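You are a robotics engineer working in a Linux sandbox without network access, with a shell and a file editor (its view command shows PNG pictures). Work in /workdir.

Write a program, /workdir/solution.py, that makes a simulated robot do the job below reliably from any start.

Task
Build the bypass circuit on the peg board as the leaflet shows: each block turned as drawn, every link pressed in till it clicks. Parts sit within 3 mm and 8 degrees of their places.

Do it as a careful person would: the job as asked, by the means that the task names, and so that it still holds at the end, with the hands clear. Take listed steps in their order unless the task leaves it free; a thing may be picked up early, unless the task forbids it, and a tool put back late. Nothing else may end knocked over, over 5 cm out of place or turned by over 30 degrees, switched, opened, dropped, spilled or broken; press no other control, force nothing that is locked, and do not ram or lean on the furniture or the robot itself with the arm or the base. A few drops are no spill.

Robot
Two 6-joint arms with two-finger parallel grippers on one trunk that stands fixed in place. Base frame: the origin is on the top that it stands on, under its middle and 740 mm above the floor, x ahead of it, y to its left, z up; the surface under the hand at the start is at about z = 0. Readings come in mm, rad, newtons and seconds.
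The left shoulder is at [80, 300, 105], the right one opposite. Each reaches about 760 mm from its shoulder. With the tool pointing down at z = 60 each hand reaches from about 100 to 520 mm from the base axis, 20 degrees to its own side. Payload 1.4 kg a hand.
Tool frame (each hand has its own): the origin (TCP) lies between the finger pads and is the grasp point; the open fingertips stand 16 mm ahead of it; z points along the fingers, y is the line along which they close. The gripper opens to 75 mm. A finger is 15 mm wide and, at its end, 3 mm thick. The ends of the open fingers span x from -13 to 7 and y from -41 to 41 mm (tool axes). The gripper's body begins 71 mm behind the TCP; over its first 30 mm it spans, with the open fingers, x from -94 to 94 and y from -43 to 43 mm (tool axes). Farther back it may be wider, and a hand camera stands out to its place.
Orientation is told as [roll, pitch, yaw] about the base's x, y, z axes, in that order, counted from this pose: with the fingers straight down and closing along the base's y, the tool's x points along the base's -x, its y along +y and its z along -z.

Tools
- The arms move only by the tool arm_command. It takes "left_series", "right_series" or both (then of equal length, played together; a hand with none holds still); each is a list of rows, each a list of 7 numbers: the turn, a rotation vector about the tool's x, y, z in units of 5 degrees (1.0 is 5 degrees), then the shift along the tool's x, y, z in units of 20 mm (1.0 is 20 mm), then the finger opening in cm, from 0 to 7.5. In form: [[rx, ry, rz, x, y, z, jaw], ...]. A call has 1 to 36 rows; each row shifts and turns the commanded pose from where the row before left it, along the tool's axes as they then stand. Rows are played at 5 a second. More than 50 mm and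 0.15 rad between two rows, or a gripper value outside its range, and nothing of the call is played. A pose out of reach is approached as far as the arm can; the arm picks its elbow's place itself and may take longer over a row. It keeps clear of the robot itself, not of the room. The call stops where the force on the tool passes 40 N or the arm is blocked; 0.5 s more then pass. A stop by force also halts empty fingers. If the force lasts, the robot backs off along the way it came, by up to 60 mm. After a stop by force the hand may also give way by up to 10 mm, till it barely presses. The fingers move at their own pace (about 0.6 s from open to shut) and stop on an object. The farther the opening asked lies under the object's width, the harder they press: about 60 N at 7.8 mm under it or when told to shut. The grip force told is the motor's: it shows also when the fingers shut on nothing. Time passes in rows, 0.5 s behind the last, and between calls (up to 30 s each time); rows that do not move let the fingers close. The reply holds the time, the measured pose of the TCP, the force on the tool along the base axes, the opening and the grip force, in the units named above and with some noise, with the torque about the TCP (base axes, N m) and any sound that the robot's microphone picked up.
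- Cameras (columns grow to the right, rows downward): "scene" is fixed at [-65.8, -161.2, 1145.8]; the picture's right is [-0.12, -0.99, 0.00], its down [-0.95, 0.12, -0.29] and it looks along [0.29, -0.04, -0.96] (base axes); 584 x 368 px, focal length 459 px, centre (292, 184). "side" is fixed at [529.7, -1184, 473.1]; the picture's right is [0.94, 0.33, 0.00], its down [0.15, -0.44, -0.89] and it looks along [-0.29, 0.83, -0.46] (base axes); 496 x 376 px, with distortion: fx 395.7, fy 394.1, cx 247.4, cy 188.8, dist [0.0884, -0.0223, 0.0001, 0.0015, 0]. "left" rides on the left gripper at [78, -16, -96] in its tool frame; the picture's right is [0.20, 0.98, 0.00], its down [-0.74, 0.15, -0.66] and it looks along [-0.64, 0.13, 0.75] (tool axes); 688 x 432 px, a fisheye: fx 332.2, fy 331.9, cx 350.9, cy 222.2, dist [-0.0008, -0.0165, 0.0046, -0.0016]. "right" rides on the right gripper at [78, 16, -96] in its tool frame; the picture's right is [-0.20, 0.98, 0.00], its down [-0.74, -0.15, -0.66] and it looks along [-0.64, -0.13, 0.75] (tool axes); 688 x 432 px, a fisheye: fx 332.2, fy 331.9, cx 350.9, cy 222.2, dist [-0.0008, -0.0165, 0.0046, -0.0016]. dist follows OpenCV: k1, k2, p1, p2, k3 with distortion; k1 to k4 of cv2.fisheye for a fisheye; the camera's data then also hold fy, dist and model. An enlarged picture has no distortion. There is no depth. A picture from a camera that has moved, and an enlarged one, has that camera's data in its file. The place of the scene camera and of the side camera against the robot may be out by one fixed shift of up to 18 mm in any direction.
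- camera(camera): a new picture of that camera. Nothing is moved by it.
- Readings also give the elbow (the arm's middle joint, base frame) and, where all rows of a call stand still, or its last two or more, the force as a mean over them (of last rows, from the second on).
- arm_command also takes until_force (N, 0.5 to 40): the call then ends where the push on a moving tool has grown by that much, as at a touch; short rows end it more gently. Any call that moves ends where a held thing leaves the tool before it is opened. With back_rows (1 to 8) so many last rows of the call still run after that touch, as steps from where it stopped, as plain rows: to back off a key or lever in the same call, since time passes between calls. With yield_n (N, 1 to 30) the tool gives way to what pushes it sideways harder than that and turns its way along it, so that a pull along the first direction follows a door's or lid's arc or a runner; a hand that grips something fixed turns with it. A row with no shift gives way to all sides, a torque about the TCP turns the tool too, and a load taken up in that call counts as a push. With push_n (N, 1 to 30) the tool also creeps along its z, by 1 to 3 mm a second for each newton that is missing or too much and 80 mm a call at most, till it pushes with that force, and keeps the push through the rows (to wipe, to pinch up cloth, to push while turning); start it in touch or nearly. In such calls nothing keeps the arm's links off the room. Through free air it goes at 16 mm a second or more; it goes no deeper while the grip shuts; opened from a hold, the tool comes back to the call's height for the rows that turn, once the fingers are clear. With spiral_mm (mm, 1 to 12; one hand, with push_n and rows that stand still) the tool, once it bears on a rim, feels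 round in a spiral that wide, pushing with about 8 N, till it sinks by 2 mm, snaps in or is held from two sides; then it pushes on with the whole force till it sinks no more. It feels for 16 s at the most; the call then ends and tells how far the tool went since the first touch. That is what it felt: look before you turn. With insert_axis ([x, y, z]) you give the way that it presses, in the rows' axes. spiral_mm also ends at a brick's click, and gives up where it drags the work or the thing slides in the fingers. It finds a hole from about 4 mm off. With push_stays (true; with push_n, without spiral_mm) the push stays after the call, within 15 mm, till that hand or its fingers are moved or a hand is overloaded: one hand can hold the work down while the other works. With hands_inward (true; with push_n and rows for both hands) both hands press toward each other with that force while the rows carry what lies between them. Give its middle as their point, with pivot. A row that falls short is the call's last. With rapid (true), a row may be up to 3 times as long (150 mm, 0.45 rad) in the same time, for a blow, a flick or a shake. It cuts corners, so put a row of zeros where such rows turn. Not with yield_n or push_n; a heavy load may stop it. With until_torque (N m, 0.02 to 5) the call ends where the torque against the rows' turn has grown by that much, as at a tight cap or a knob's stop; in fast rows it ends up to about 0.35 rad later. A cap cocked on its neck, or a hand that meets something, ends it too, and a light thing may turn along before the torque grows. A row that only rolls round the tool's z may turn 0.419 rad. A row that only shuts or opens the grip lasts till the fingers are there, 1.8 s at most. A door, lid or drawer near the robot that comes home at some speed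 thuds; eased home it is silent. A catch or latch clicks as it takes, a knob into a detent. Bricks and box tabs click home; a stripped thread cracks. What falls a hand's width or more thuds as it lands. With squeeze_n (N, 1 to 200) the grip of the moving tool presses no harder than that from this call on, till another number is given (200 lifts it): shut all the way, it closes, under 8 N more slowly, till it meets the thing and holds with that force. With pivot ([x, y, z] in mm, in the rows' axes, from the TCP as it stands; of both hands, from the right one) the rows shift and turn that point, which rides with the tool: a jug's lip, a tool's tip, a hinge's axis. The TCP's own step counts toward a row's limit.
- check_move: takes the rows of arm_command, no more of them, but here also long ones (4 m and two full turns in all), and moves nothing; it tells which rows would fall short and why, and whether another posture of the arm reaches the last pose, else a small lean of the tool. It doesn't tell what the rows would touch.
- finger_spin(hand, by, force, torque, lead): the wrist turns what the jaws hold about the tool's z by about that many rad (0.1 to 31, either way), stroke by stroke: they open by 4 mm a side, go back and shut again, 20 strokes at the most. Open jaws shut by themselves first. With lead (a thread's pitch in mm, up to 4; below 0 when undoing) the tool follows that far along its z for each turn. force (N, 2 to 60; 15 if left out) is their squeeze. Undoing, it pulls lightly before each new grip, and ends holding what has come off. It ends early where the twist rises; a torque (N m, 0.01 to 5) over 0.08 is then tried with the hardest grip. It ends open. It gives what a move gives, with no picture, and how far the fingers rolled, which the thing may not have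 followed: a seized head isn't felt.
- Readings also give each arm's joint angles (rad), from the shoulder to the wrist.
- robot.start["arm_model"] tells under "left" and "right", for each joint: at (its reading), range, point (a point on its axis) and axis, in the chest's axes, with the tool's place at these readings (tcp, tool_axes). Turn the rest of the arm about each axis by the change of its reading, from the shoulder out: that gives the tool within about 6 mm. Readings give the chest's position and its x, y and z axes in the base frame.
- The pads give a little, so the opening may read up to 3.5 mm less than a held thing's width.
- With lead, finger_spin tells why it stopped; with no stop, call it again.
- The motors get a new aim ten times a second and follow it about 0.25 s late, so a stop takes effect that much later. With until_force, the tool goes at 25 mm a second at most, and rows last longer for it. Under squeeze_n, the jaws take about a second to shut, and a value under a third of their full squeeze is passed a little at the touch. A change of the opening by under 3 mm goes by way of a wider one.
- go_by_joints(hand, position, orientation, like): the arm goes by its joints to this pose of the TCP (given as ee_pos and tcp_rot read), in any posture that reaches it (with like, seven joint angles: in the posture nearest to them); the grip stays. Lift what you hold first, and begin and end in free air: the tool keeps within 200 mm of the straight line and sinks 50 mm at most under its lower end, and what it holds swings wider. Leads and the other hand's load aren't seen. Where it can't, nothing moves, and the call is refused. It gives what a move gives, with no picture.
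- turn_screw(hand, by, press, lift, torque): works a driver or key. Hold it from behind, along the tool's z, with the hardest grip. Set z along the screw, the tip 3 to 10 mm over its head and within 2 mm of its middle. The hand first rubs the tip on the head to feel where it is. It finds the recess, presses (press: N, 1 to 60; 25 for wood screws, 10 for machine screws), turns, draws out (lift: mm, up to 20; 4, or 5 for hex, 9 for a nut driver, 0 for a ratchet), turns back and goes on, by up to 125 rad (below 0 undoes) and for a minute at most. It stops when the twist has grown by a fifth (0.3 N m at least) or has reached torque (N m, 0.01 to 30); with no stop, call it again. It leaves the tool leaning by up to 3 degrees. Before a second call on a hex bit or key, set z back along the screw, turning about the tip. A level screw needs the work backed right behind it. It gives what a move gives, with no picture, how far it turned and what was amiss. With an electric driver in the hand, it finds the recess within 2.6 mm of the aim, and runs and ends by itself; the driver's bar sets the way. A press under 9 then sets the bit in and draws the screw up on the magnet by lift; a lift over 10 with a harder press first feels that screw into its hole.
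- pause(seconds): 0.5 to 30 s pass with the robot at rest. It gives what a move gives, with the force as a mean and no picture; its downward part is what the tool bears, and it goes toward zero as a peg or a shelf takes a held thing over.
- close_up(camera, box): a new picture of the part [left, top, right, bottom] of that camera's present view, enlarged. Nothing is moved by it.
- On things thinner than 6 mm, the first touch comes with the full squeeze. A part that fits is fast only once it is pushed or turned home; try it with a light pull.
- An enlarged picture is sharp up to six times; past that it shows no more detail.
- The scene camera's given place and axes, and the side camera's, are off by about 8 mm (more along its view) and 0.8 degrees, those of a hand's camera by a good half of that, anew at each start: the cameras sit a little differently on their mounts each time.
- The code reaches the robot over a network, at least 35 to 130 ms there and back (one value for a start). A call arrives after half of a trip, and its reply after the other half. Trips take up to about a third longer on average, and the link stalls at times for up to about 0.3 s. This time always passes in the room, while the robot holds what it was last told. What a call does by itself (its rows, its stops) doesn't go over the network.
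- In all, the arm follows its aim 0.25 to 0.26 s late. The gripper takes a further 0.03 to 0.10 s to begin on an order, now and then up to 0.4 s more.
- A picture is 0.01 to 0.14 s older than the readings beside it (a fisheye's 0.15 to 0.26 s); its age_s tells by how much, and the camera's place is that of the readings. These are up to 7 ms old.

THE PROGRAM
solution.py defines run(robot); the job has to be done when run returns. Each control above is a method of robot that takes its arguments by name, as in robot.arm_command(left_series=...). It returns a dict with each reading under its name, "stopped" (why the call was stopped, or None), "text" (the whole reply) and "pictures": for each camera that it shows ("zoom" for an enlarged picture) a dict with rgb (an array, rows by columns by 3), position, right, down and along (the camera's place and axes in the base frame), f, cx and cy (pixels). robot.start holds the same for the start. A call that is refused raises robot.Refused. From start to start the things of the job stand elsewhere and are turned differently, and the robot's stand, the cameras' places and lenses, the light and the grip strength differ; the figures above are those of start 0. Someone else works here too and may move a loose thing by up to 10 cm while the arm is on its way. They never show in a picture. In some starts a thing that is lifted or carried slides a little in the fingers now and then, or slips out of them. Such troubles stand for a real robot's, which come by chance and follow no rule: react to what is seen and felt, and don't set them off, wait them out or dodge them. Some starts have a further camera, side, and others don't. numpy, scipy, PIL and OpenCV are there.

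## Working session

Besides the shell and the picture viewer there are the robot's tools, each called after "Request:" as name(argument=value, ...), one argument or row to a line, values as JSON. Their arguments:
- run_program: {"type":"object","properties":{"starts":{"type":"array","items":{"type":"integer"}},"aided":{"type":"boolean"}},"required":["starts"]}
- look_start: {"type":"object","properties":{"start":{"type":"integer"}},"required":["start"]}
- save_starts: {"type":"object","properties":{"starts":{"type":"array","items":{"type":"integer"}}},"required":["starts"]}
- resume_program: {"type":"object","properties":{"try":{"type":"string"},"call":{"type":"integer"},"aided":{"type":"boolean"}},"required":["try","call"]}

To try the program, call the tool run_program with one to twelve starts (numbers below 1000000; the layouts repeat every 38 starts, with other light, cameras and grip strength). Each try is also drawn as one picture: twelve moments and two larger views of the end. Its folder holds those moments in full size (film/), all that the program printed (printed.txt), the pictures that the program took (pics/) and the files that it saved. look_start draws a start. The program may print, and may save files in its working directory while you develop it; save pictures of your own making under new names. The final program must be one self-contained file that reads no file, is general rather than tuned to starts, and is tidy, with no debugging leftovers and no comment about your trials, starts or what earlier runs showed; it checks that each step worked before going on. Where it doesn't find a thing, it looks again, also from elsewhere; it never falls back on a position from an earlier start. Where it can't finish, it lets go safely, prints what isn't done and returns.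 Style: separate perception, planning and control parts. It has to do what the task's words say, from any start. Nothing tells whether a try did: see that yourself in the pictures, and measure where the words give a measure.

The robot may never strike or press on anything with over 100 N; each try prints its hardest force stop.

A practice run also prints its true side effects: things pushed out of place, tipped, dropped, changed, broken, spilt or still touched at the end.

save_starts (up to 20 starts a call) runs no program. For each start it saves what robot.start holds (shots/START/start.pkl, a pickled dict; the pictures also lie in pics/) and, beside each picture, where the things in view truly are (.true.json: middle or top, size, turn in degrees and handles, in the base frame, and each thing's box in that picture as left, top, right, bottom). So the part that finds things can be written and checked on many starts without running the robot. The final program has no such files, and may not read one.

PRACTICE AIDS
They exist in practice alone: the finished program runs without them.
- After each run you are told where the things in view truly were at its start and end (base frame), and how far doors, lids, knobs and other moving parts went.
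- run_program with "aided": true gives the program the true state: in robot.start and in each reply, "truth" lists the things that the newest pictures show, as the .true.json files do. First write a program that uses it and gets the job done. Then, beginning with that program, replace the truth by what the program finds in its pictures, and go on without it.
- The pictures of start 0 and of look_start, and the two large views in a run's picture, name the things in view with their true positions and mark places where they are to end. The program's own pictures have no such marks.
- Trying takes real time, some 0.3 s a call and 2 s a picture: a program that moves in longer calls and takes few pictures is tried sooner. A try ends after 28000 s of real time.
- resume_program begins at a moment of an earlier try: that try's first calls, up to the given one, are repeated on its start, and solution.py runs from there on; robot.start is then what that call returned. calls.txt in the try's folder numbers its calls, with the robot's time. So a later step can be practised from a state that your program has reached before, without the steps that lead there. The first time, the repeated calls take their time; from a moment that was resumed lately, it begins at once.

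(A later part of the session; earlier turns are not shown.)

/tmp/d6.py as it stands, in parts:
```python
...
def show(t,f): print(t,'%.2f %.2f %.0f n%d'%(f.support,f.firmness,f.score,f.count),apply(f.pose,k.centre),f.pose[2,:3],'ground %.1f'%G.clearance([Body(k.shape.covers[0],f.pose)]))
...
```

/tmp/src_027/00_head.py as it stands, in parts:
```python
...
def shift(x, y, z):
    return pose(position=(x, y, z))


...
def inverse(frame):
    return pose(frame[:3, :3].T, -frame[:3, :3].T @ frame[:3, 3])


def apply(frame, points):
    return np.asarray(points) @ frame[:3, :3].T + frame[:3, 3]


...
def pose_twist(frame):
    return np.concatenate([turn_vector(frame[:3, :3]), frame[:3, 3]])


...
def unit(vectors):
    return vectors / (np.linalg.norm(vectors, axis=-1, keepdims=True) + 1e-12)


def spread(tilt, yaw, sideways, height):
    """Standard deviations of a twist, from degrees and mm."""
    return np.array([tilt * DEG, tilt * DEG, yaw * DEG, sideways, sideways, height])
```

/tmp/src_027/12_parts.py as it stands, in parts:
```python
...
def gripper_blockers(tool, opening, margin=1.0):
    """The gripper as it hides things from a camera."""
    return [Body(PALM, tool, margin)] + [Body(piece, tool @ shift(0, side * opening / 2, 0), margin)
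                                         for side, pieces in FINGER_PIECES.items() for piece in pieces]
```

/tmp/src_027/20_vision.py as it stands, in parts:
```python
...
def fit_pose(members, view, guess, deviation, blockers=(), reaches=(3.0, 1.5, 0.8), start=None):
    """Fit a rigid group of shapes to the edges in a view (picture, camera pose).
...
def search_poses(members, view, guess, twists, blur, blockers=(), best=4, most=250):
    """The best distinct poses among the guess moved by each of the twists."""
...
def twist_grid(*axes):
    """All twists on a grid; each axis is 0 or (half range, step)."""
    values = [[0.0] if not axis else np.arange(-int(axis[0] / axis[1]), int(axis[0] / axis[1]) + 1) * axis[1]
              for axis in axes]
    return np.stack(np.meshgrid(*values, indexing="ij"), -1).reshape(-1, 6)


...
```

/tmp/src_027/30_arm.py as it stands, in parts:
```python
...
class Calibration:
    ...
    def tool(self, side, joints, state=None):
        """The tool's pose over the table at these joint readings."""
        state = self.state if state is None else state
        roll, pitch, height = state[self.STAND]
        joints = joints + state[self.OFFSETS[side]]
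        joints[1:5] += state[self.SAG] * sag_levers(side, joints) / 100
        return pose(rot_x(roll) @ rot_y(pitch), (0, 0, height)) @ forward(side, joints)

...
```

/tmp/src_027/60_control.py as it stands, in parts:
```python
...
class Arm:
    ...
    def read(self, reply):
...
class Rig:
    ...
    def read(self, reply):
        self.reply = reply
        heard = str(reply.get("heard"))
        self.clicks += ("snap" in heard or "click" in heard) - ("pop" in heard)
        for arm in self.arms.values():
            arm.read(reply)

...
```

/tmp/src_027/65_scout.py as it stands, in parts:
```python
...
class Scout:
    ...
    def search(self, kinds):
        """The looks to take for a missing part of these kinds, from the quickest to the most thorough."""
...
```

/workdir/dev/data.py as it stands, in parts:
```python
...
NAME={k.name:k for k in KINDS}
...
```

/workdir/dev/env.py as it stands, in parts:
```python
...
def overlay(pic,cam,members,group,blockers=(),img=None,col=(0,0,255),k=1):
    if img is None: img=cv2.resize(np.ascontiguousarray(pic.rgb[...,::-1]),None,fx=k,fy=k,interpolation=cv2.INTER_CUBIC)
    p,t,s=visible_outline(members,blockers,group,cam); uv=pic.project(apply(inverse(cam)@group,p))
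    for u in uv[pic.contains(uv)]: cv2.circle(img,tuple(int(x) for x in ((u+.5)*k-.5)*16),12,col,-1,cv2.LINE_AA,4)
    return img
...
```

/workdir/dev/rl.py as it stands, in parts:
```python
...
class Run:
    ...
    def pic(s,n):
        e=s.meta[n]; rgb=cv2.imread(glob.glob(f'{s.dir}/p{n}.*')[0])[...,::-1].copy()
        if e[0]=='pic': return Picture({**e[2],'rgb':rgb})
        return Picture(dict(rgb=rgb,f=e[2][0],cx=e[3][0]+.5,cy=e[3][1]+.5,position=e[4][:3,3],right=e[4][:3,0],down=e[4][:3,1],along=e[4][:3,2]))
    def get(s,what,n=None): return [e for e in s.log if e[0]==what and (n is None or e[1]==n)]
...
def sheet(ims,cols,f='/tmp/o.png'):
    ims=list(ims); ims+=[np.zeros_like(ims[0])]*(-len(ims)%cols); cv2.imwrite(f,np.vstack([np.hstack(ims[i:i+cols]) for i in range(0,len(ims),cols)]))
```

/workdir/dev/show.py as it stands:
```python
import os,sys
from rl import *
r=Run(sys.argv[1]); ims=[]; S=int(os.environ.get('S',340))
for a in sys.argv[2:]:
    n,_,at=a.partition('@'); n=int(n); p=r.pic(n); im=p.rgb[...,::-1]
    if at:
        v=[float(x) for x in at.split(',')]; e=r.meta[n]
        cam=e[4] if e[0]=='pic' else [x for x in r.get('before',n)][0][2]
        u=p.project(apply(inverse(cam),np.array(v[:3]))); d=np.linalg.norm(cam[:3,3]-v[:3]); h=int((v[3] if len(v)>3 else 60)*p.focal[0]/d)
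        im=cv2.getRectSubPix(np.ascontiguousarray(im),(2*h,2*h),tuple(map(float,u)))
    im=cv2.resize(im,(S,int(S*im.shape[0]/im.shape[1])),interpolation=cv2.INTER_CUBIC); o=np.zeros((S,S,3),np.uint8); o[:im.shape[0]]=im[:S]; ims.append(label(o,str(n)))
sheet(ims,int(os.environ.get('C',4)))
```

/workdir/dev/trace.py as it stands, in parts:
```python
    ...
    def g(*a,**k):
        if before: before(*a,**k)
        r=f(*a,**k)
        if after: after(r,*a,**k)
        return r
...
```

```bash
cd /workdir/dev; export OMP_NUM_THREADS=1; cat > t.py <<'E'
import os,re
from rl import *
np.set_printoptions(precision=1,suppress=True,linewidth=200)
for d in sorted(glob.glob('/workdir/runs/02[2-7]*')):
    if not os.path.exists(d+'/log.pkl'): continue
    L=open(d+'/out.txt').read().split('\n'); r=Run(d[14:]); TR={e[1]:e[2] for e in r.get('truth')}; LD={e[1]:e for e in r.get('load')}; new=None
    for i,l in enumerate(L):
        m=re.search(r'load p(\d+) (4[45]\.\d) new',l)
        if m: new=int(m[1]); ho=any('offered' in x for x in L[i-3:i])
        m=re.search(r'load p(\d+) (4[45]\.\d) m',l)
        if m and 'SETDOWN' in L[i-1]:
            n=int(m[1]); e=LD[n]; tool=r.meta[n][5]; c=apply(e[4],[0,0,9])
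            t=min([t for t in TR[n] if t['name']=='short link'],key=lambda t:np.linalg.norm(t['centre']-c))
            prior=tool@inverse(r.meta[new][5])@LD[new][5]
            roll=lambda T: np.degrees(np.arcsin(T[2,1]))
            s=1 if (e[4][:3,1]@tool[:3,0])>0 else -1
            nxt=[min([np.linalg.norm(np.array(u['centre'][:2])-t['centre'][:2]),u['tilt']] for u in TR[k] if u['name']=='short link') for k in sorted(TR) if k>n and any(u['name']=='short link' for u in TR[k])]
            nxt=[x for x in nxt if x[0]<40][:1]
            cm=[x for x in r.get('cmd') if n<x[1]<n+7]; side='left' if r.meta[n][3]>0 else 'right'
            print(d[14:],n,'ho' if ho else 'pk','lean %.0f'%np.degrees(np.arcsin(tool[2,0])),'true tilt',t['tilt'],'z',t['centre'][2],'| fit roll %.1f z %.1f | prior roll %.1f z %.1f'%(s*roll(e[4]),c[2],s*roll(prior),apply(prior,[0,0,9])[2]),'after',np.array(nxt),[x[3][side+'_ft_force'][2] for x in cm[2:5]])
E
python3 t.py
```

```text
022_start0 623 pk lean -35 true tilt 3 z 44.0 | fit roll 1.0 z 42.5 | prior roll 1.1 z 43.9 after [[6.7 0. ]] [0.1, 0.4, -0.1]
022_start0 675 pk lean -37 true tilt 2 z 49.0 | fit roll 0.7 z 47.1 | prior roll -2.8 z 47.1 after [[5.4 0. ]] [0.5, 0.4, 0.5]
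022_start8 291 pk lean -8 true tilt 98 z 51.0 | fit roll 0.3 z 44.3 | prior roll -8.1 z 46.3 after [[ 9.4 90. ]] [0.4, 1.0, 0.0]
022_start8 815 pk lean -3 true tilt 3 z 47.0 | fit roll 0.6 z 43.7 | prior roll -3.3 z 47.3 after [[14.1 90. ]] [0.1, 0.3, -0.7]
022_start8 953 pk lean -4 true tilt 4 z 46.0 | fit roll 0.1 z 42.8 | prior roll -3.9 z 44.8 after [[17.5 90. ]] [0.2, -0.1, 0.3]
022_start8 1007 pk lean -4 true tilt 3 z 47.0 | fit roll 0.3 z 44.1 | prior roll -3.6 z 46.5 after [[3.2 0. ]] [0.7, 0.1, 0.5]
023_start19 933 ho lean -5 true tilt 4 z 45.0 | fit roll -0.5 z 43.4 | prior roll -5.2 z 45.8 after [[2.2 0. ]] [0.5, 0.0, 0.7]
025_start1 875 ho lean -5 true tilt 3 z 45.0 | fit roll -0.1 z 43.4 | prior roll -4.6 z 46.4 after [[1. 0.]] [0.3, 1.0, 0.7]
025_start12 893 pk lean 27 true tilt 1 z 48.0 | fit roll 0.0 z 47.7 | prior roll -0.8 z 46.4 after [[2.2 0. ]] [0.1, 1.9, 0.1]
025_start4 679 pk lean 22 true tilt 3 z 51.0 | fit roll 0.4 z 45.9 | prior roll -3.6 z 51.8 after [[3.6 0. ]] [-0.1, 1.5, -0.3]
025_start5 818 ho lean -5 true tilt 5 z 45.0 | fit roll -0.4 z 43.8 | prior roll -5.1 z 46.4 after [[19.4 90. ]] [0.5, 0.7, 0.4]
025_start5 868 ho lean -2 true tilt 2 z 48.0 | fit roll 1.0 z 46.5 | prior roll -1.8 z 49.3 after [[ 7.6 90. ]] [0.5, 0.5, 0.2]
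025_start5 934 ho lean -5 true tilt 4 z 44.0 | fit roll -0.3 z 43.2 | prior roll -4.8 z 46.3 after [[3.2 0. ]] [0.6, 4.2, 0.4]
026_start16 193 pk lean -2 true tilt 2 z 47.0 | fit roll 0.9 z 46.1 | prior roll -5.0 z 47.7 after [[3.2 0. ]] [0.6, 0.5, 0.0]
026_start16 753 pk lean -36 true tilt 2 z 44.0 | fit roll 0.8 z 43.5 | prior roll -1.5 z 44.6 after [[8.6 0. ]] [-0.5, -0.7, 1.0]
026_start18 743 ho lean -4 true tilt 3 z 46.0 | fit roll -0.0 z 43.1 | prior roll -3.9 z 45.0 after [[1. 0.]] [0.4, -0.1, -0.4]
027_start40 840 pk lean 22 true tilt 4 z 51.0 | fit roll 0.1 z 45.8 | prior roll -4.1 z 52.1 after [[5.1 0. ]] [1.5, 0.1, 0.9]
027_start46 728 ho lean -3 true tilt 3 z 49.0 | fit roll 0.8 z 45.9 | prior roll -2.9 z 48.3 after [[17.5 90. ]] [0.1, 0.5, 0.3]
027_start46 894 pk lean 22 true tilt 4 z 52.0 | fit roll 0.3 z 46.5 | prior roll -88.1 z 52.4 after [[0. 0.]] [0.1, -0.4, 0.0]
027_start47 787 ho lean -5 true tilt 2 z 45.0 | fit roll 0.8 z 43.0 | prior roll -4.3 z 44.9 after [[15.1 90. ]] [-0.2, 0.3, -0.8]
027_start47 844 ho lean -4 true tilt 3 z 45.0 | fit roll 0.1 z 43.1 | prior roll -4.1 z 45.7 after [[18.4 90. ]] [-0.2, 0.1, -0.2]
027_start47 901 ho lean -4 true tilt 2 z 42.0 | fit roll 1.1 z 40.1 | prior roll -4.5 z 43.0 after [[14.6 90. ]] [0.0, -0.3, 0.7]
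027_start47 958 ho lean -4 true tilt 3 z 46.0 | fit roll -0.2 z 44.0 | prior roll -4.6 z 46.4 after [[1.4 0. ]] [-0.2, 1.1, 0.8]
027_start49 561 ho lean -9 true tilt 98 z 53.0 | fit roll -0.5 z 44.5 | prior roll -9.0 z 49.3 after [[ 4.2 90. ]] [1.0, 0.0, 0.7]
027_start49 759 ho lean -3 true tilt 3 z 46.0 | fit roll -0.0 z 43.7 | prior roll -2.9 z 46.5 after [[16.4 90. ]] [0.3, 1.1, 0.3]
027_start49 814 ho lean -5 true tilt 3 z 45.0 | fit roll 0.4 z 42.8 | prior roll -4.8 z 46.5 after [[15.7 90. ]] [-0.1, 0.0, 0.0]
027_start49 870 ho lean -3 true tilt 3 z 46.0 | fit roll 0.0 z 43.8 | prior roll -2.8 z 46.9 after [[12.6 90. ]] [1.8, 0.2, -0.3]
027_start49 925 ho lean -5 true tilt 4 z 46.0 | fit roll -0.2 z 43.9 | prior roll -5.1 z 47.2 after [[18.9 90. ]] [0.5, 0.5, 0.7]
027_start49 982 ho lean -3 true tilt 3 z 46.0 | fit roll -0.1 z 43.8 | prior roll -2.9 z 46.6 after [[0. 0.]] [0.4, -0.2, -0.3]
027_start49 1067 ho lean -6 true tilt 4 z 48.0 | fit roll -0.2 z 46.0 | prior roll -5.3 z 48.8 after [[2.2 0. ]] [0.5, -0.4, -0.6]
027_start55 295 ho lean -4 true tilt 3 z 43.0 | fit roll -0.3 z 42.1 | prior roll -3.8 z 45.3 after [[2. 0.]] [0.9, 1.1, 0.6]
027_start55 922 ho lean -4 true tilt 1 z 46.0 | fit roll 2.5 z 44.1 | prior roll -3.8 z 46.8 after [[11. 90.]] [0.6, -0.4, 0.1]
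027_start55 972 ho lean -3 true tilt 4 z 45.0 | fit roll -3.3 z 40.7 | prior roll -3.2 z 44.8 after [[2.2 0. ]] [1.0, 1.1, 0.1]
```

```bash
cd /workdir/runs; n=$(grep -n "didn't get" 027_start53/out.txt | head -1 | cut -d: -f1); sed -n "$((n-10)),$((n+22))p" 027_start53/out.txt | cut -c1-150; grep -B3 -A3 "load p.* 10\.[2-4] new" 02[1-7]*/out.txt | cut -c1-150|head -8;  grep -B3 -A6 "load p.* 10\.6 new" 027_start40/out.txt | cut -c1-150; cat ../src/10_shapes.py | sed -n '/^class Solid/,/^class Body/p'
```

```text
 946 1548   board p946 0.87 2627 [-0.   0.1  0.   0.1 -0.9 -0.1] doubt [0.  0.  0.  0.2 0.2 0.2]
 946 1548  plan 0s 1 ('R', 'lon(489,-99,3 down 45 s127)', 'axis', 0, 'g0.0 c11.5 care0')
 954 1578   parts p954 1s lon(485,-99,4 down 46 s202)
 954 1578  plan 0s 1 ('R', 'lon(485,-99,4 down 46 s202)', 'axis', 0, 'g0.0 c8.8 care0')
 959 1586   grip off [-0.  -0.3 -0.2 -0.9 -1.4  0.7]
 964 1590   load p963 56.9 new [-0.1  4.5  0.1 -4.   0.2  1.3]
 964 1590  HANDOVER [280.   0. 200.]
 969 1601   load p968 56.9 m [ 0. -0. -0.  0.  0.  0.]
 975 1615   offered p974 [-3.2 -1.3 -4.3]
 980 1622   grip off [-0.1  0.1  0.1  0.9  0.5 -0.5]
 981 1623  RECOVER the left hand didn't get the long link [(0.0, array([280.1,  27.5, 196.1])), (56.9, array([276.8,  -3. , 200.3]))]
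 991 1641   load p990 56.9 m [-0. -0.  0.  0.  0.  0.]
 991 1641  HANDOVER [280.   0. 200.]
 995 1644   load p994 56.9 m [-0. -0.  0.  0. -0.  0.]
1001 1658   offered p1000 [-3.  -0.1 -5.6]
1006 1665   grip off [ 0.  -0.  -0.4 -0.1 -0.2  0.1]
1007 1666  RECOVER the left hand didn't get the long link [(0.0, array([279.7,  28.9, 192.3])), (56.9, array([276.6,  -1.8, 197.5]))]
1017 1684   load p1016 56.9 m [-0. -0.  0.  0.  0.  0.]
1017 1684  RECOVER there is no place for the long link as it is held [(12.1, array([-108.3,  488.8,  155.7])), (56.9, array([276.5,  -1.8, 197. ]))]
1022 1687   load p1021 56.9 m [ 0. -0.  0. -0.  0.  0.]
1022 1687  RECOVER there is no place for the long link as it is held [(12.1, array([-108.2,  488.8,  155.8])), (56.9, array([276.5,  -1.8, 197. ]))]
1024 1690  LOSE lon(280,12,201 lie 2 s202)
1024 1690   forget lon(280,12,201 lie 2 s202)
1024 1690  LETGO
1026 1692  INSPECT [279.6  12.  200.8]
1030 1700   parts p1030 0s
1034 1708   parts p1034 0s
1034 1708  FURTHER 535
1037 1712   parts p1037 0s
1037 1712  FURTHER 501
1040 1716   parts p1040 0s
1040 1716  SURVEY
1053 1730   locate 0.80 [  -0.    -0.    -0.6  342.  -218.4    0. ]
023_start19/out.txt- 832 1310   parts p832 1s sho(164,-326,13 up -2 s199) sho(224,-359,15 up 133 s138)
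023_start19/out.txt- 832 1310  plan 0s 1 ('R', 'sho(224,-359,15 up 133 s138)', 'axis', 1, 'g2.0 c4.0 care0')
023_start19/out.txt- 837 1317   grip off [ 0.1  0.  -0.1  0.  -1.   1. ]
023_start19/out.txt: 842 1321   load p841 10.3 new [ 0.6  1.5 -0.1 -2.6 -0.5  1.2]
023_start19/out.txt- 843 1326  SEAT short link at (72, -60) on the board real 1566
023_start19/out.txt- 848 1330   load p847 9.9 m [ 0. -0.  0. -0.  0.  0.]
023_start19/out.txt- 848 1330   board p847 0.89 2527 [ 0.1 -0.2  0.  -0.   0.1 -0.1] doubt [0.1 0.1 0.  0.2 0.3 0.2]
 761 1129   parts p761 1s lon(567,-651,14 lie 117 s105)
 761 1129  plan 0s 1 ('R', 'lon(567,-651,14 lie 117 s105)', 'axis', 2, 'g5.3 c13.5 care0')
 766 1136   grip off [ 0.2 -0.3  0.1 -2.4  0.6  0.4]
 771 1140   load p770 10.6 new [ 0.1 -2.5  0.8 -1.4  0.2  4.8]
 771 1140   ROLLED [90.5 -0.   0.2 -2.4 12.9 13. ]
 773 1149  SETDOWN [ 210. -390.    0.] up
 776 1150   load p775 10.6 m [-0.   0.  -0.1  0.  -0.   0. ]
 782 1159  plan 0s 1 ('R', 'lon(210,-390,12 up 90 s105)', 'axis', 1, 'g0.0 c1.0 care0')
 785 1165   parts p785 2s lon(209,-390,12 up 90 s228) sho(151,-359,13 up 29 s200) sho(267,-347,19 down 89 s134)
 785 1165  plan 0s 1 ('R', 'lon(209,-390,12 up 90 s228)', 'axis', 1, 'g0.0 c0.3 care0')
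class Solid:
    """A convex body: its bounding planes and points along its edges."""

    def __init__(self, corners, spacing=1.5, creases=True):
        self.corners = corners = np.asarray(corners, float)
        hull = ConvexHull(corners)
        self.planes = np.unique(hull.equations.round(5), axis=0)
        self.centre = (corners.min(0) + corners.max(0)) / 2
        self.radius = np.linalg.norm(corners - self.centre, axis=1).max()
        rows = []
        for face, others in enumerate(hull.neighbors):
            for k, other in enumerate(others):
                normals = hull.equations[[face, other], :3]
                if other < face or normals[0] @ normals[1] > 0.9999:
                    continue
                a, b = corners[np.delete(hull.simplices[face], k)]
                count = max(1, int(np.linalg.norm(b - a) / spacing))
                for s in (np.arange(count) + 0.5) / count:
                    rows.append([a + s * (b - a), unit(b - a), *normals])
        self.points, self.tangents, self.normal_a, self.normal_b = np.transpose(rows, (1, 0, 2))
        self.hull_points = np.vstack([corners, self.points])
        self.sharp = creases & (np.sum(self.normal_a * self.normal_b, 1) < 0.8)

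    def outline(self, eye):
        """Which edge points show from the eye: the silhouette and the sharp creases."""
        sight = eye - self.points
        a = np.sum(sight * self.normal_a, 1) > 0
        b = np.sum(sight * self.normal_b, 1) > 0
        return (a != b) | (a & b & self.sharp)

    def hides(self, points, eye, margin=0.0):
        """Which points this body, grown by the margin, hides from the eye."""
        start = points @ self.planes[:, :3].T + self.planes[:, 3] - margin
        end = self.planes[:, :3] @ eye + self.planes[:, 3] - margin
        crossing = start / (start - end + 1e-12)
        enter = np.where(start > 0, np.where(end > 0, 2.0, crossing), 0.0).max(1)
        leave = np.where((start <= 0) & (end > 0), crossing, 1.0).min(1)
        return enter < leave


def box(low, high, **options):
    return Solid(list(itertools.product(*zip(low, high))), **options)


def standing_box(size, **options):
    return box(np.multiply(size, (-0.5, -0.5, 0)), np.multiply(size, (0.5, 0.5, 1)), **options)


def coarse_box(low, high):
    return box(low, high, spacing=18.0)


def rounded_box(length, width, bottom, top, corners, fillet, **options):
    """A box with filleted top and bottom edges, and upright edges rounded by one radius at each end."""
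    points = []
    for lift in np.radians([0, 45, 90]):
        inset, rise = fillet * (1 - np.cos(lift)), fillet * (1 - np.sin(lift))
        for angle, (sx, corner), sy in itertools.product(np.arange(5) * np.pi / 8, zip((-1, 1), corners), (-1, 1)):
            x = sx * (length / 2 - corner + (corner - inset) * np.cos(angle))
            y = sy * (width / 2 - corner + (corner - inset) * np.sin(angle))
            points += [(x, y, bottom + rise), (x, y, top - rise)]
    return Solid(np.unique(np.round(points, 6), axis=0), **options)


@dataclass(eq=False)
class Body:
```

```bash
cd /workdir/dev; awk '$1>=1053' ../runs/027_start53/out.txt | grep -v "board p\|push from\|locate" | cut -c1-140 | head -16; sed -n '/^class Body/,$p' ../src/10_shapes.py; S=300 python3 show.py 027_start53 964 969 975 1001; python3 - <<'E'
from rl import *
r=Run('027_start53')
for e in r.get('cmd'):
    if 1022<e[1]<1029: print(e[1],{k:(len(v) if k.endswith('series') else v) for k,v in e[2].items()},e[3]['right_ee_pos'],e[3]['stopped'],e[3].get('heard'))
E
```

```text
1053 1730   parts p1053 2s lon(71,-1,5 down 110 s277)
1053 1730  plan 0s 1 ('L', 'lon(71,-1,5 down 110 s277)', 'axis', 0, 'g3.2 c15.3 care0')
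1058 1753   parts p1058 1s lon(71,-5,5 down 110 s243)
1058 1753  plan 0s 1 ('L', 'lon(71,-5,5 down 110 s243)', 'axis', 0, 'g2.0 c14.7 care1')
1061 1757   parts p1061 1s lon(71,-6,5 down 110 s155)
1061 1757  plan 0s 1 ('L', 'lon(71,-6,5 down 110 s155)', 'axis', 0, 'g3.2 c15.5 care1')
1064 1761   parts p1064 1s lon(71,-6,5 down 110 s245)
1064 1761  plan 0s 1 ('L', 'lon(71,-6,5 down 110 s245)', 'axis', 0, 'g2.0 c14.6 care1')
1070 1769   grip off [-0.1 -0.3 -0.3 -1.2 -0.4  0.2]
1075 1774   load p1074 56.9 new [-0.3 -2.1  0.1  1.   0.  -1.2]
1075 1774  HANDOVER [260.   0. 140.]
1080 1783   load p1079 56.9 m [-0.  -0.  -0.   0.1  0.   0. ]
1086 1797   offered p1085 [-1.7 -3.8  2.5]
1091 1804   grip off [ 0.1  0.2  0.1  0.9 -0.1 -0.5]
1100 1822   load p1099 10.9 new [ 0.3  0.9 -0.  -0.8  0.3 -0.6]
1103 1831  SEAT long link at (-36, 30) on the board real 1889
class Body:
    """A solid at a pose, with a margin round it."""
    solid: Solid
    pose: np.ndarray
    margin: float = 0.0


def hidden(points, eye, bodies):
    """Which points the bodies hide from the eye."""
    result = np.zeros(len(points), bool)
    rays = unit(points - eye)
    for body in bodies:
        offset = apply(body.pose, body.solid.centre) - eye
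        near = ~result & (offset @ offset - (rays @ offset) ** 2 < (body.solid.radius + 2 * abs(body.margin)) ** 2)
        if near.any():
            into = inverse(body.pose)
            result[near] = body.solid.hides(apply(into, points[near]), apply(into, eye), body.margin)
    return result


class Shape:
    """A rigid thing as a camera sees it: convex bodies and, on top, a printed pattern."""

    def __init__(self, solids, marks=None, covers=None, one_sided=True):
        self.solids = solids
        self.marks = marks
        self.one_sided = one_sided
        self.covers = solids if covers is None else covers

    def outline(self, eye):
        """Visible edge points, their tangents and their polarity (1: brighter to the left)."""
        points, tangents, signs = [], [], []
        for solid in self.solids:
            shown = solid.outline(eye)
            for other in self.solids:
                if other is not solid and shown.any():
                    shown[shown] = ~other.hides(solid.points[shown], eye, -0.05)
            points.append(solid.points[shown])
            tangents.append(solid.tangents[shown])
            signs.append(np.zeros(shown.sum()))
        if self.marks is not None and (not self.one_sided or unit(eye - self.marks[0].mean(0))[2] > 0.15):
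            points.append(self.marks[0])
            tangents.append(self.marks[1])
            signs.append(np.ones(len(self.marks[0])))
        return np.concatenate(points), np.concatenate(tangents), np.concatenate(signs)


1023 {'left_series': 2} [277.4, 0.4, 199.3] None None
1024 {'right_series': 2} [277.4, 0.4, 199.3] None None
1025 {'right_series': 2} [277.1, 0.4, 198.2] None None
1026 {'right_series': 2} [278.0, 0.4, 199.6] None None
1027 {'right_series': 25} [283.1, 45.3, 94.7] None None
1028 {'right_series': 3} [273.9, 30.7, 93.0] None None
```

View /tmp/o.png

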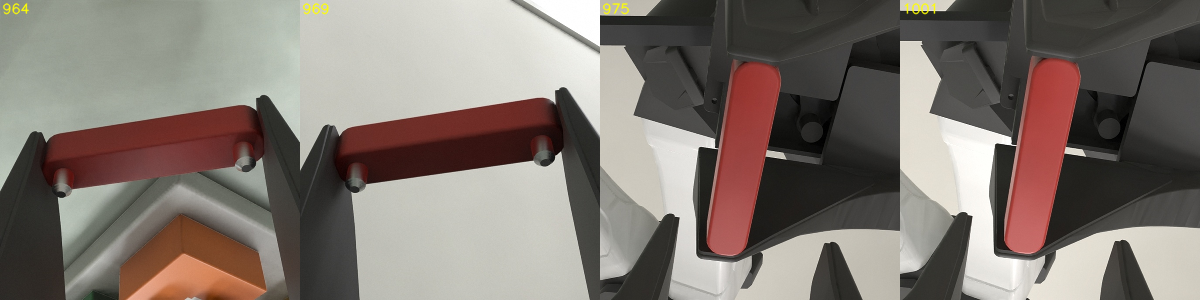

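```bash
cd /workdir/dev; export OMP_NUM_THREADS=1; cat > t.py <<'E'
import os,re
from rl import *
np.set_printoptions(precision=1,suppress=True,linewidth=200)
def tw(T): return pose_twist(T)*[57.3,57.3,57.3,1,1,1]
ims=[]
for d in sorted(glob.glob('/workdir/runs/02[3-7]*')):
    if not os.path.exists(d+'/log.pkl'): continue
    r=Run(d[14:]); LD=r.get('load')
    for e in r.get('offered'):
        _,n,cam,kn,fit,place=e; k=NAME[kn]
        if not k.is_link: continue
        m=r.meta[n]; tool=m[5]; g=[x for x in LD if x[1]<n][-1]; gm=r.meta[g[1]]; nx=[x for x in LD if x[1]>n][0]
        fing=gripper_blockers(tool,m[6],.5)+gripper_blockers(gm[5],gm[6],.5); close=(r.pic(n+1),cam)
        f=max((fit_pose([(s,np.eye(4))],close,fit,spread(4,4,15,15),fing,(1.5,1.5,.8,.5,.5,.4)) for s in k.close_shapes),key=lambda f:f.score)
        c=lambda T: tool[:3,:3].T@(apply(T,k.centre)-apply(place,k.centre))
        print(d[14:],n,kn[:3],'%.0f'%gm[6],'fit',c(fit),'free',c(f.pose),tw(inverse(place)@f.pose)[:3],'%.2f'%f.support,'next %.0f'%r.meta[nx[1]][6],tw(inverse(r.meta[nx[1]][5])@nx[4]@inverse(nx[5])@r.meta[nx[1]][5])[3:] if not nx[6] else 'MISS') if gm[6]>20 else 0
        if d.endswith('53') and n in(974,1000): ims+=[overlay(close[0],cam,[(k.close_shapes[0],np.eye(4))],T,fing,k=1)[:,150:550] for T in (fit,f.pose)]
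sheet(ims,4)
r=Run('027_start53')
for e in r.get('cmd'):
    if 974<e[1]<983: print(e[1],e[3]['left_ee_pos'],e[3]['left_ft_force'],e[3]['left_grip_width'],e[3]['right_ee_pos'],e[3]['stopped'])
E
python3 t.py
```

```text
023_start15 691 sho 45 fit [0.1 3.1 4.2] free [-2.3  3.5  7.1] [-4.4 -0.6  0.4] 0.94 next 11 [-1.4 -0.2 -1.9]
023_start15 825 lon 57 fit [ 1.1 -0.7  4.2] free [ 1.6 -0.7  4.3] [ 2.9 -2.2 -0.4] 0.99 next 11 [-1.5 -0.   2.4]
023_start19 794 sho 45 fit [0.  1.2 1.4] free [-1.9  1.7  5.8] [-5.7 -2.3 -1.2] 0.96 next 11 [-0.3 -0.   0.7]
025_start12 840 lon 57 fit [0.6 6.7 1.8] free [0.9 6.8 1.9] [-2.1 -1.8 -3.5] 0.98 next 11 [1.3 0.  0.3]
025_start5 1000 sho 45 fit [-2.5  4.  -7.7] free [-3.2  4.1 -7.4] [ 5.4  2.2 -0. ] 0.94 next 11 [-0.7 -0.   1.8]
025_start5 1157 sho 45 fit [ 2.7  1.9 -0.7] free [0.9 2.2 2.8] [-4.3 -0.6 -0.6] 0.99 next 11 [-2.8 -0.   0.9]
026_start7 691 lon 57 fit [ 0.9 -3.6  4.4] free [ 0.6 -3.4  4.7] [-4.  -0.1  0.3] 0.99 next 11 [-0.2 -0.3 -0.3]
027_start43 741 sho 45 fit [ 1.5 -2.5 -2.1] free [ 1.9 -2.6 -2.7] [1.7 1.3 0.1] 0.89 next 11 [-1.3  0.   3.4]
027_start46 808 sho 45 fit [ 2.9 -3.4 -0.6] free [ 3.  -3.4 -0.8] [-2.5  0.2 -0.7] 0.86 next 11 [-0.8  0.  -0.8]
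027_start53 884 sho 45 fit [-0.2  2.8  2. ] free [-3.3  4.   8.4] [ 2.3 -0.3  0.7] 0.96 next 11 [-0.5 -0.1 -0.4]
027_start53 974 lon 57 fit [ 3.  -3.8 -2.4] free [ 3.4 -3.8 -2.9] [-0.9 -2.9  0.2] 0.89 next 57 MISS
027_start53 1000 lon 57 fit [ 3.  -3.6 -4.2] free [ 4.2 -3.6 -4.2] [-1.8 -3.4  0.2] 0.87 next 57 MISS
027_start53 1085 lon 57 fit [ 1.5 -1.4  4.4] free [-1.2 -2.   9.4] [ 5.  -3.5  0.7] 0.95 next 11 [-0.8  0.3 -0.6]
976 [283.2, 51.7, 200.6] [0.2, 0.6, 0.3] 30.4 [278.5, -1.5, 202.3] None
977 [287.3, 39.5, 198.2] [-1.5, 1.1, -0.5] 30.4 [278.5, -1.5, 202.2] None
978 [287.2, 31.3, 200.7] [-0.2, 1.3, 0.1] 30.4 [278.5, -1.5, 202.2] None
979 [288.4, 27.8, 201.9] [0.0, 0.0, -1.2] 30.4 [278.5, -1.5, 202.2] None
980 [288.9, 27.6, 199.3] [0.2, 0.4, 0.5] 30.4 [278.5, -1.5, 202.2] None
981 [287.7, 27.6, 198.2] [-0.1, 0.3, 0.0] 0.0 [279.1, -1.6, 203.1] None
982 [287.7, 27.5, 198.3] [0.1, 0.1, -1.1] 0.0 [279.1, -1.6, 203.1] None
```

View /tmp/o.png

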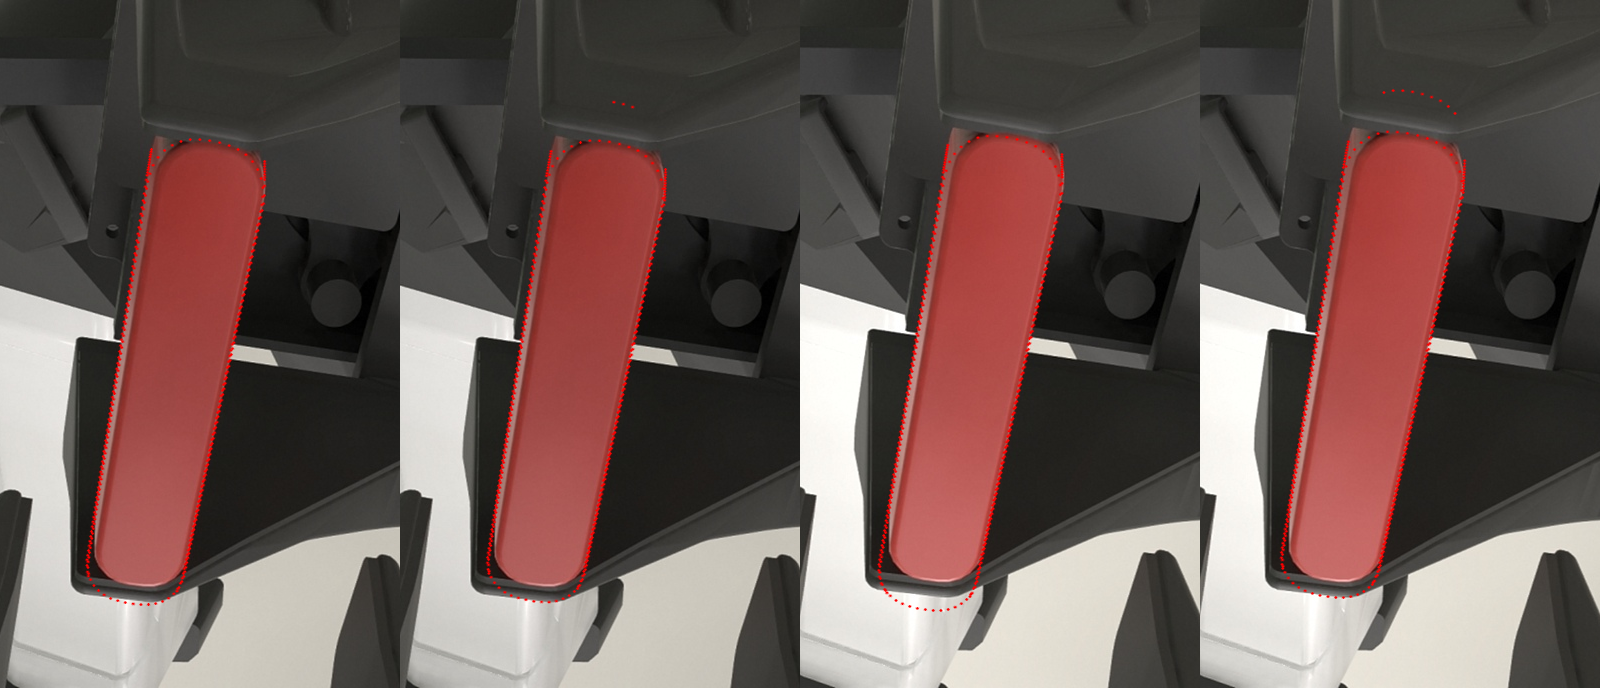

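```bash
cd /workdir
grep -n "PAD_MIDDLE\|FINGERTIP\|def gripper_blockers" -A0 src/*.py; sed -n 1,30p src/35_layout.py; sed -n '/^def gripper_blockers/,/^$/p;/^PLATE/,/^$/p' src/12_parts.py src/40_room.py; grep -n "Shape(" src/*.py | cut -c1-170; sed -n '/^def line_path/,/^$/p;/^def poses_between/,/^$/p' src/*.py
```

```text
src/12_parts.py:155:FINGERTIP, PAD_MIDDLE = 16.0, -1.0
--
src/12_parts.py:168:def gripper_blockers(tool, opening, margin=1.0):
--
src/45_grasps.py:35:            lowest = max(ahead @ axes @ [x, 0, FINGERTIP] for x in (-7, 6))
# ======================================================================
# Perception: what stands where
# ======================================================================

WORKSPACE = np.array([-70.0, -900.0]), np.array([720.0, 740.0])
SCENE_DOUBT, HAND_DOUBT = 3.0, 0.5


def levelled(frame):
    return flat_pose(frame[0, 3], frame[1, 3], yaw_of(frame))


def locate(members, view, guess, ranges, deviation):
    """Fit a large thing that stands on the table within the ranges of x, y and yaw round a guess."""
    coarse = twist_grid(0, 0, (ranges[2] * DEG, 3 * DEG), (ranges[0], 5), (ranges[1], 5), 0)
    fine = twist_grid(0, 0, (3 * DEG, 0.75 * DEG), (14, 2), (14, 2), 0)
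    return max((find_pose(members, view, rough, deviation, fine, best=1, reaches=(5, 3, 2, 1.5))
                for rough in search_poses(members, view, guess, coarse, 8, best=4, most=120)),
               key=lambda fit: fit.score)


def find_clutter(view, blockers):
    """Prisms over whatever is bigger than a part, unlike the table, and at its far side."""
    top = TopView(view, (560, WORKSPACE[0][1]), (760, WORKSPACE[1][1]), 0.0, blockers)
    table = TopView(view, (400, -700), (600, 600), 0.0, blockers).usual
    tints = top.tints(table)
    strange = ((np.abs(tints[..., :2]).max(-1) > 0.2) | (tints[..., 2] < -0.7)) & top.shown
    strange = cv2.morphologyEx(strange.astype(np.uint8), cv2.MORPH_OPEN, np.ones((2, 2)))
    bodies = []
    for contour in cv2.findContours(strange, cv2.RETR_EXTERNAL, cv2.CHAIN_APPROX_SIMPLE)[0]:
PLATE = Shape([rounded_box(BOARD_SIZE[0], BOARD_SIZE[1], 0, BOARD_SIZE[2], (2.0, 2.0), 1.5, spacing=3.0, creases=False)],
              covers=[standing_box(BOARD_SIZE, spacing=6.0)])
PEG = Shape([Solid([(sx * half, sy * half, z) for sx in (-1, 1) for sy in (-1, 1) for half, z in (
    (PEG_WIDTH / 2, 0), (PEG_WIDTH / 2, PEG_HEIGHT - PEG_CHAMFER), (PEG_WIDTH / 2 - PEG_CHAMFER, PEG_HEIGHT))])])
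RACK = Shape([standing_box(RACK_SIZE, spacing=3.0)])
TAB = standing_box((26, 24, 6))
LEAFLET_TOP = LEAFLET_LENGTH * np.array([np.sin(LEAFLET_LEAN), 0, np.cos(LEAFLET_LEAN)])
LEAFLET = Shape([Solid([(x + depth, y, z) for x, _, z in (np.zeros(3), LEAFLET_TOP) for depth in (0, 1)
                        for y in (-LEAFLET_WIDTH / 2, LEAFLET_WIDTH / 2)], spacing=6.0, creases=False)])
LEAFLET_STAND = Solid([(x, y, z) for x, _, z in (np.zeros(3), LEAFLET_TOP, (LEAFLET_TOP[0] + 30, 0, 0))
                       for y in (-LEAFLET_WIDTH / 2, LEAFLET_WIDTH / 2)], spacing=20.0)
MAST = [Body(solid, np.eye(4), 3.0) for solid in (
    Solid([(55 * np.cos(a), 55 * np.sin(a), z) for a in np.arange(12) * np.pi / 6 for z in (0, 45)], spacing=18.0),
    coarse_box((-38, -38, 0), (38, 38, 100)),
    Solid([(x + dx, dy, z) for x, z in ((0, 90), (-210, 580)) for dx in (-24, 24) for dy in (-22, 22)], spacing=18.0))]
ARM_PLATES = [Body(coarse_box((-38, -102, 0), (38, 102, 4)), shift(60, 300 * side, 0)) for side in (-1, 1)]

def gripper_blockers(tool, opening, margin=1.0):
    """The gripper as it hides things from a camera."""
    return [Body(PALM, tool, margin)] + [Body(piece, tool @ shift(0, side * opening / 2, 0), margin)
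                                         for side, pieces in FINGER_PIECES.items() for piece in pieces]

src/12_parts.py:64:    shape = Shape([body], print_outline(image), [standing_box(size)])
src/12_parts.py:76:    close_shapes = [Shape([rounded_box(size[0], LINK_WIDTH, PIN_LENGTH, LINK_HEIGHT, ends, 0.55, spacing=0.7), *pins])
src/12_parts.py:78:    return Kind(name, Shape([body, *pins], covers=[cover]), colour, size, np.pi, True, close_shapes)
src/12_parts.py:129:PLATE = Shape([rounded_box(BOARD_SIZE[0], BOARD_SIZE[1], 0, BOARD_SIZE[2], (2.0, 2.0), 1.5, spacing=3.0, creases=False)],
src/12_parts.py:131:PEG = Shape([Solid([(sx * half, sy * half, z) for sx in (-1, 1) for sy in (-1, 1) for half, z in (
src/12_parts.py:133:RACK = Shape([standing_box(RACK_SIZE, spacing=3.0)])
src/12_parts.py:136:LEAFLET = Shape([Solid([(x + depth, y, z) for x, _, z in (np.zeros(3), LEAFLET_TOP) for depth in (0, 1)
src/12_parts.py:165:    return Shape([], (np.array(points), np.array(tangents)), one_sided=False)
def poses_between(start, end, distance, angle):
    """Poses along a straight line, without its start, no farther apart than the distance and the angle."""
    swing, way = turn_vector(start[:3, :3].T @ end[:3, :3]), end[:3, 3] - start[:3, 3]
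    count = int(max(np.linalg.norm(way) / distance, np.linalg.norm(swing) / angle)) + 1
    return [pose(start[:3, :3] @ turn(swing * share), start[:3, 3] + way * share)
            for share in np.arange(1, count + 1) / count]

def line_path(posture, start, end, step):
    """Joint angles that take the tool straight from one pose to another, or None."""
    path = [posture.joints_for(tool, -0.1) for tool in poses_between(start, end, step, step / 200)]
    return None if any(joints is None for joints in path) else [posture.limited(joints, 0.01) for joints in path]
```

```bash
cd /workdir/dev; export OMP_NUM_THREADS=1; cat > t2.py <<'E'
import os,re,time
from rl import *
np.set_printoptions(precision=1,suppress=True,linewidth=200)
def tw(T): return pose_twist(T)*[57.3,57.3,57.3,1,1,1]
def offered(wide,close,fing,k,place):
    twists = twist_grid(0, 0, 0, (8, 2), (8, 2), (6, 3)); dev=spread(2,2,4,4)
    fits=[fit_pose([(shape, np.eye(4))], close, place, dev, fing, (3, 1.5, 0.8, 0.5), start)
               for start in search_poses([(k.shape, np.eye(4))], wide, place, twists, 3, fing) for shape in k.close_shapes]
    f=max(fits,key=lambda f:f.score); eye=close[1][:3,3]; out=[f]
    for end in(-1,1):
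        sight=unit(apply(f.pose,k.centre+[end*k.size[0]/2,0,0])-eye)
        for d in(-8,-4,4,8,12):
            out+=[fit_pose([(s,np.eye(4))],close,place,dev,fing,(.8,.6,.5,.5),shift(*d*sight)@f.pose) for s in k.close_shapes]
    return f,max(out,key=lambda f:f.score)
for d in sorted(glob.glob('/workdir/runs/02[3-7]*')):
    if not os.path.exists(d+'/log.pkl'): continue
    r=Run(d[14:]); LD=r.get('load')
    for e in r.get('offered'):
        _,n,cam,kn,fit,place=e; k=NAME[kn]
        m=r.meta[n]; tool=m[5]; g=[x for x in LD if x[1]<n][-1]; gm=r.meta[g[1]]; nx=[x for x in LD if x[1]>n][0]
        if gm[6]<20 and n%3: continue
        fing=gripper_blockers(tool,m[6],.5)+gripper_blockers(gm[5],gm[6],.5); close=(r.pic(n+1),cam)
        f,f2=offered((r.pic(n),cam),close,fing,k,place)
        c=lambda T: tool[:3,:3].T@(apply(T,k.centre)-apply(fit,k.centre))
        print(d[14:],n,kn[:3],'%.0f'%gm[6],c(f.pose),'%.0f'%f.score,c(f2.pose),'%.0f'%f2.score,'next %.0f'%r.meta[nx[1]][6],tw(inverse(r.meta[nx[1]][5])@nx[4]@inverse(nx[5])@r.meta[nx[1]][5])[3:] if not nx[6] else 'MISS')
E
python3 t2.py
```

```text
023_start15 691 sho 45 [-1.1  0.3  1.9] 198 [-1.1  0.3  1.9] 198 next 11 [-1.4 -0.2 -1.9]
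023_start15 825 lon 57 [ 0.7 -0.   0. ] 317 [ 0.5 -0.   0.1] 326 next 11 [-1.5 -0.   2.4]
023_start19 794 sho 45 [-0.   0.   0.2] 221 [-0.   0.   0.2] 221 next 11 [-0.3 -0.   0.7]
023_start19 915 sho 10 [-0. -0. -0.] 118 [-0.9 -0.1  1.6] 122 next 45 [-2.6  0.1  2.5]
025_start12 840 lon 57 [-0.  0.  0.] 296 [-0.   0.   0.1] 296 next 11 [1.3 0.  0.3]
025_start5 915 sho 10 [-0.  0. -0.] 157 [-0.  0. -0.] 157 next 45 [-1.4  0.3  2.9]
025_start5 1000 sho 45 [-0.8 -0.   0.6] 229 [-0.8 -0.   0.6] 229 next 11 [-0.7 -0.   1.8]
025_start5 1157 sho 45 [-0.1  0.   0.2] 232 [-0.1  0.   0.2] 232 next 11 [-2.8 -0.   0.9]
026_start7 691 lon 57 [-0.1  0.1  0.1] 295 [ 0.2 -0.  -0.5] 300 next 11 [-0.2 -0.3 -0.3]
027_start41 291 out 40 [ 3.8 -1.   6.2] -55 [ 3.5 -1.   6.5] -47 next 40 MISS
027_start41 317 out 40 [ 1.4 -3.7  2.7] -92 [ 1.4 -3.7  2.7] -92 next 40 MISS
027_start41 390 out 40 [0.5 1.4 1.5] 1 [0.5 1.4 1.5] 2 next 39 [-8.8  0.1 -4.8]
027_start43 741 sho 45 [ 0.3 -0.1 -0.5] 220 [ 0.2 -0.1 -0.5] 222 next 11 [-1.3  0.   3.4]
027_start46 808 sho 45 [ 0.1 -0.  -0. ] 200 [ 0.1 -0.  -0.2] 202 next 11 [-0.8  0.  -0.8]
027_start47 768 sho 11 [ 0. -0. -0.] 174 [ 0. -0. -0.] 174 next 45 [-2.7  0.4  1.9]
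027_start49 543 sho 11 [-0.  0.  0.] 80 [-0.   0.   0.1] 80 next 45 [-3.9 -0.2  5. ]
027_start53 741 lon 10 [-0.  0. -0.] 169 [-0.  0. -0.] 169 next 57 [-2.8 -0.3  2.8]
027_start53 884 sho 45 [1.  1.1 5.1] 193 [-1.   1.1  5.5] 193 next 11 [-0.5 -0.1 -0.4]
027_start53 974 lon 57 [ 0.2  0.  -0.2] 253 [ 0.2  0.  -0.2] 265 next 57 MISS
027_start53 1000 lon 57 [ 0.1  0.  -0.2] 236 [-1.   0.5  7.6] 305 next 57 MISS
027_start53 1085 lon 57 [ 2.2  0.4 -3.5] 243 [-0.4 -0.   0.4] 267 next 11 [-0.8  0.3 -0.6]
027_start55 903 sho 11 [-0. -0.  0.] 184 [-0. -0.  0.] 184 next 45 [-1.6  0.2  2.3]
027_start55 954 sho 10 [-0. -0.  0.] 136 [-0. -0.  0.] 137 next 45 [-1.4  0.1  2.8]
```

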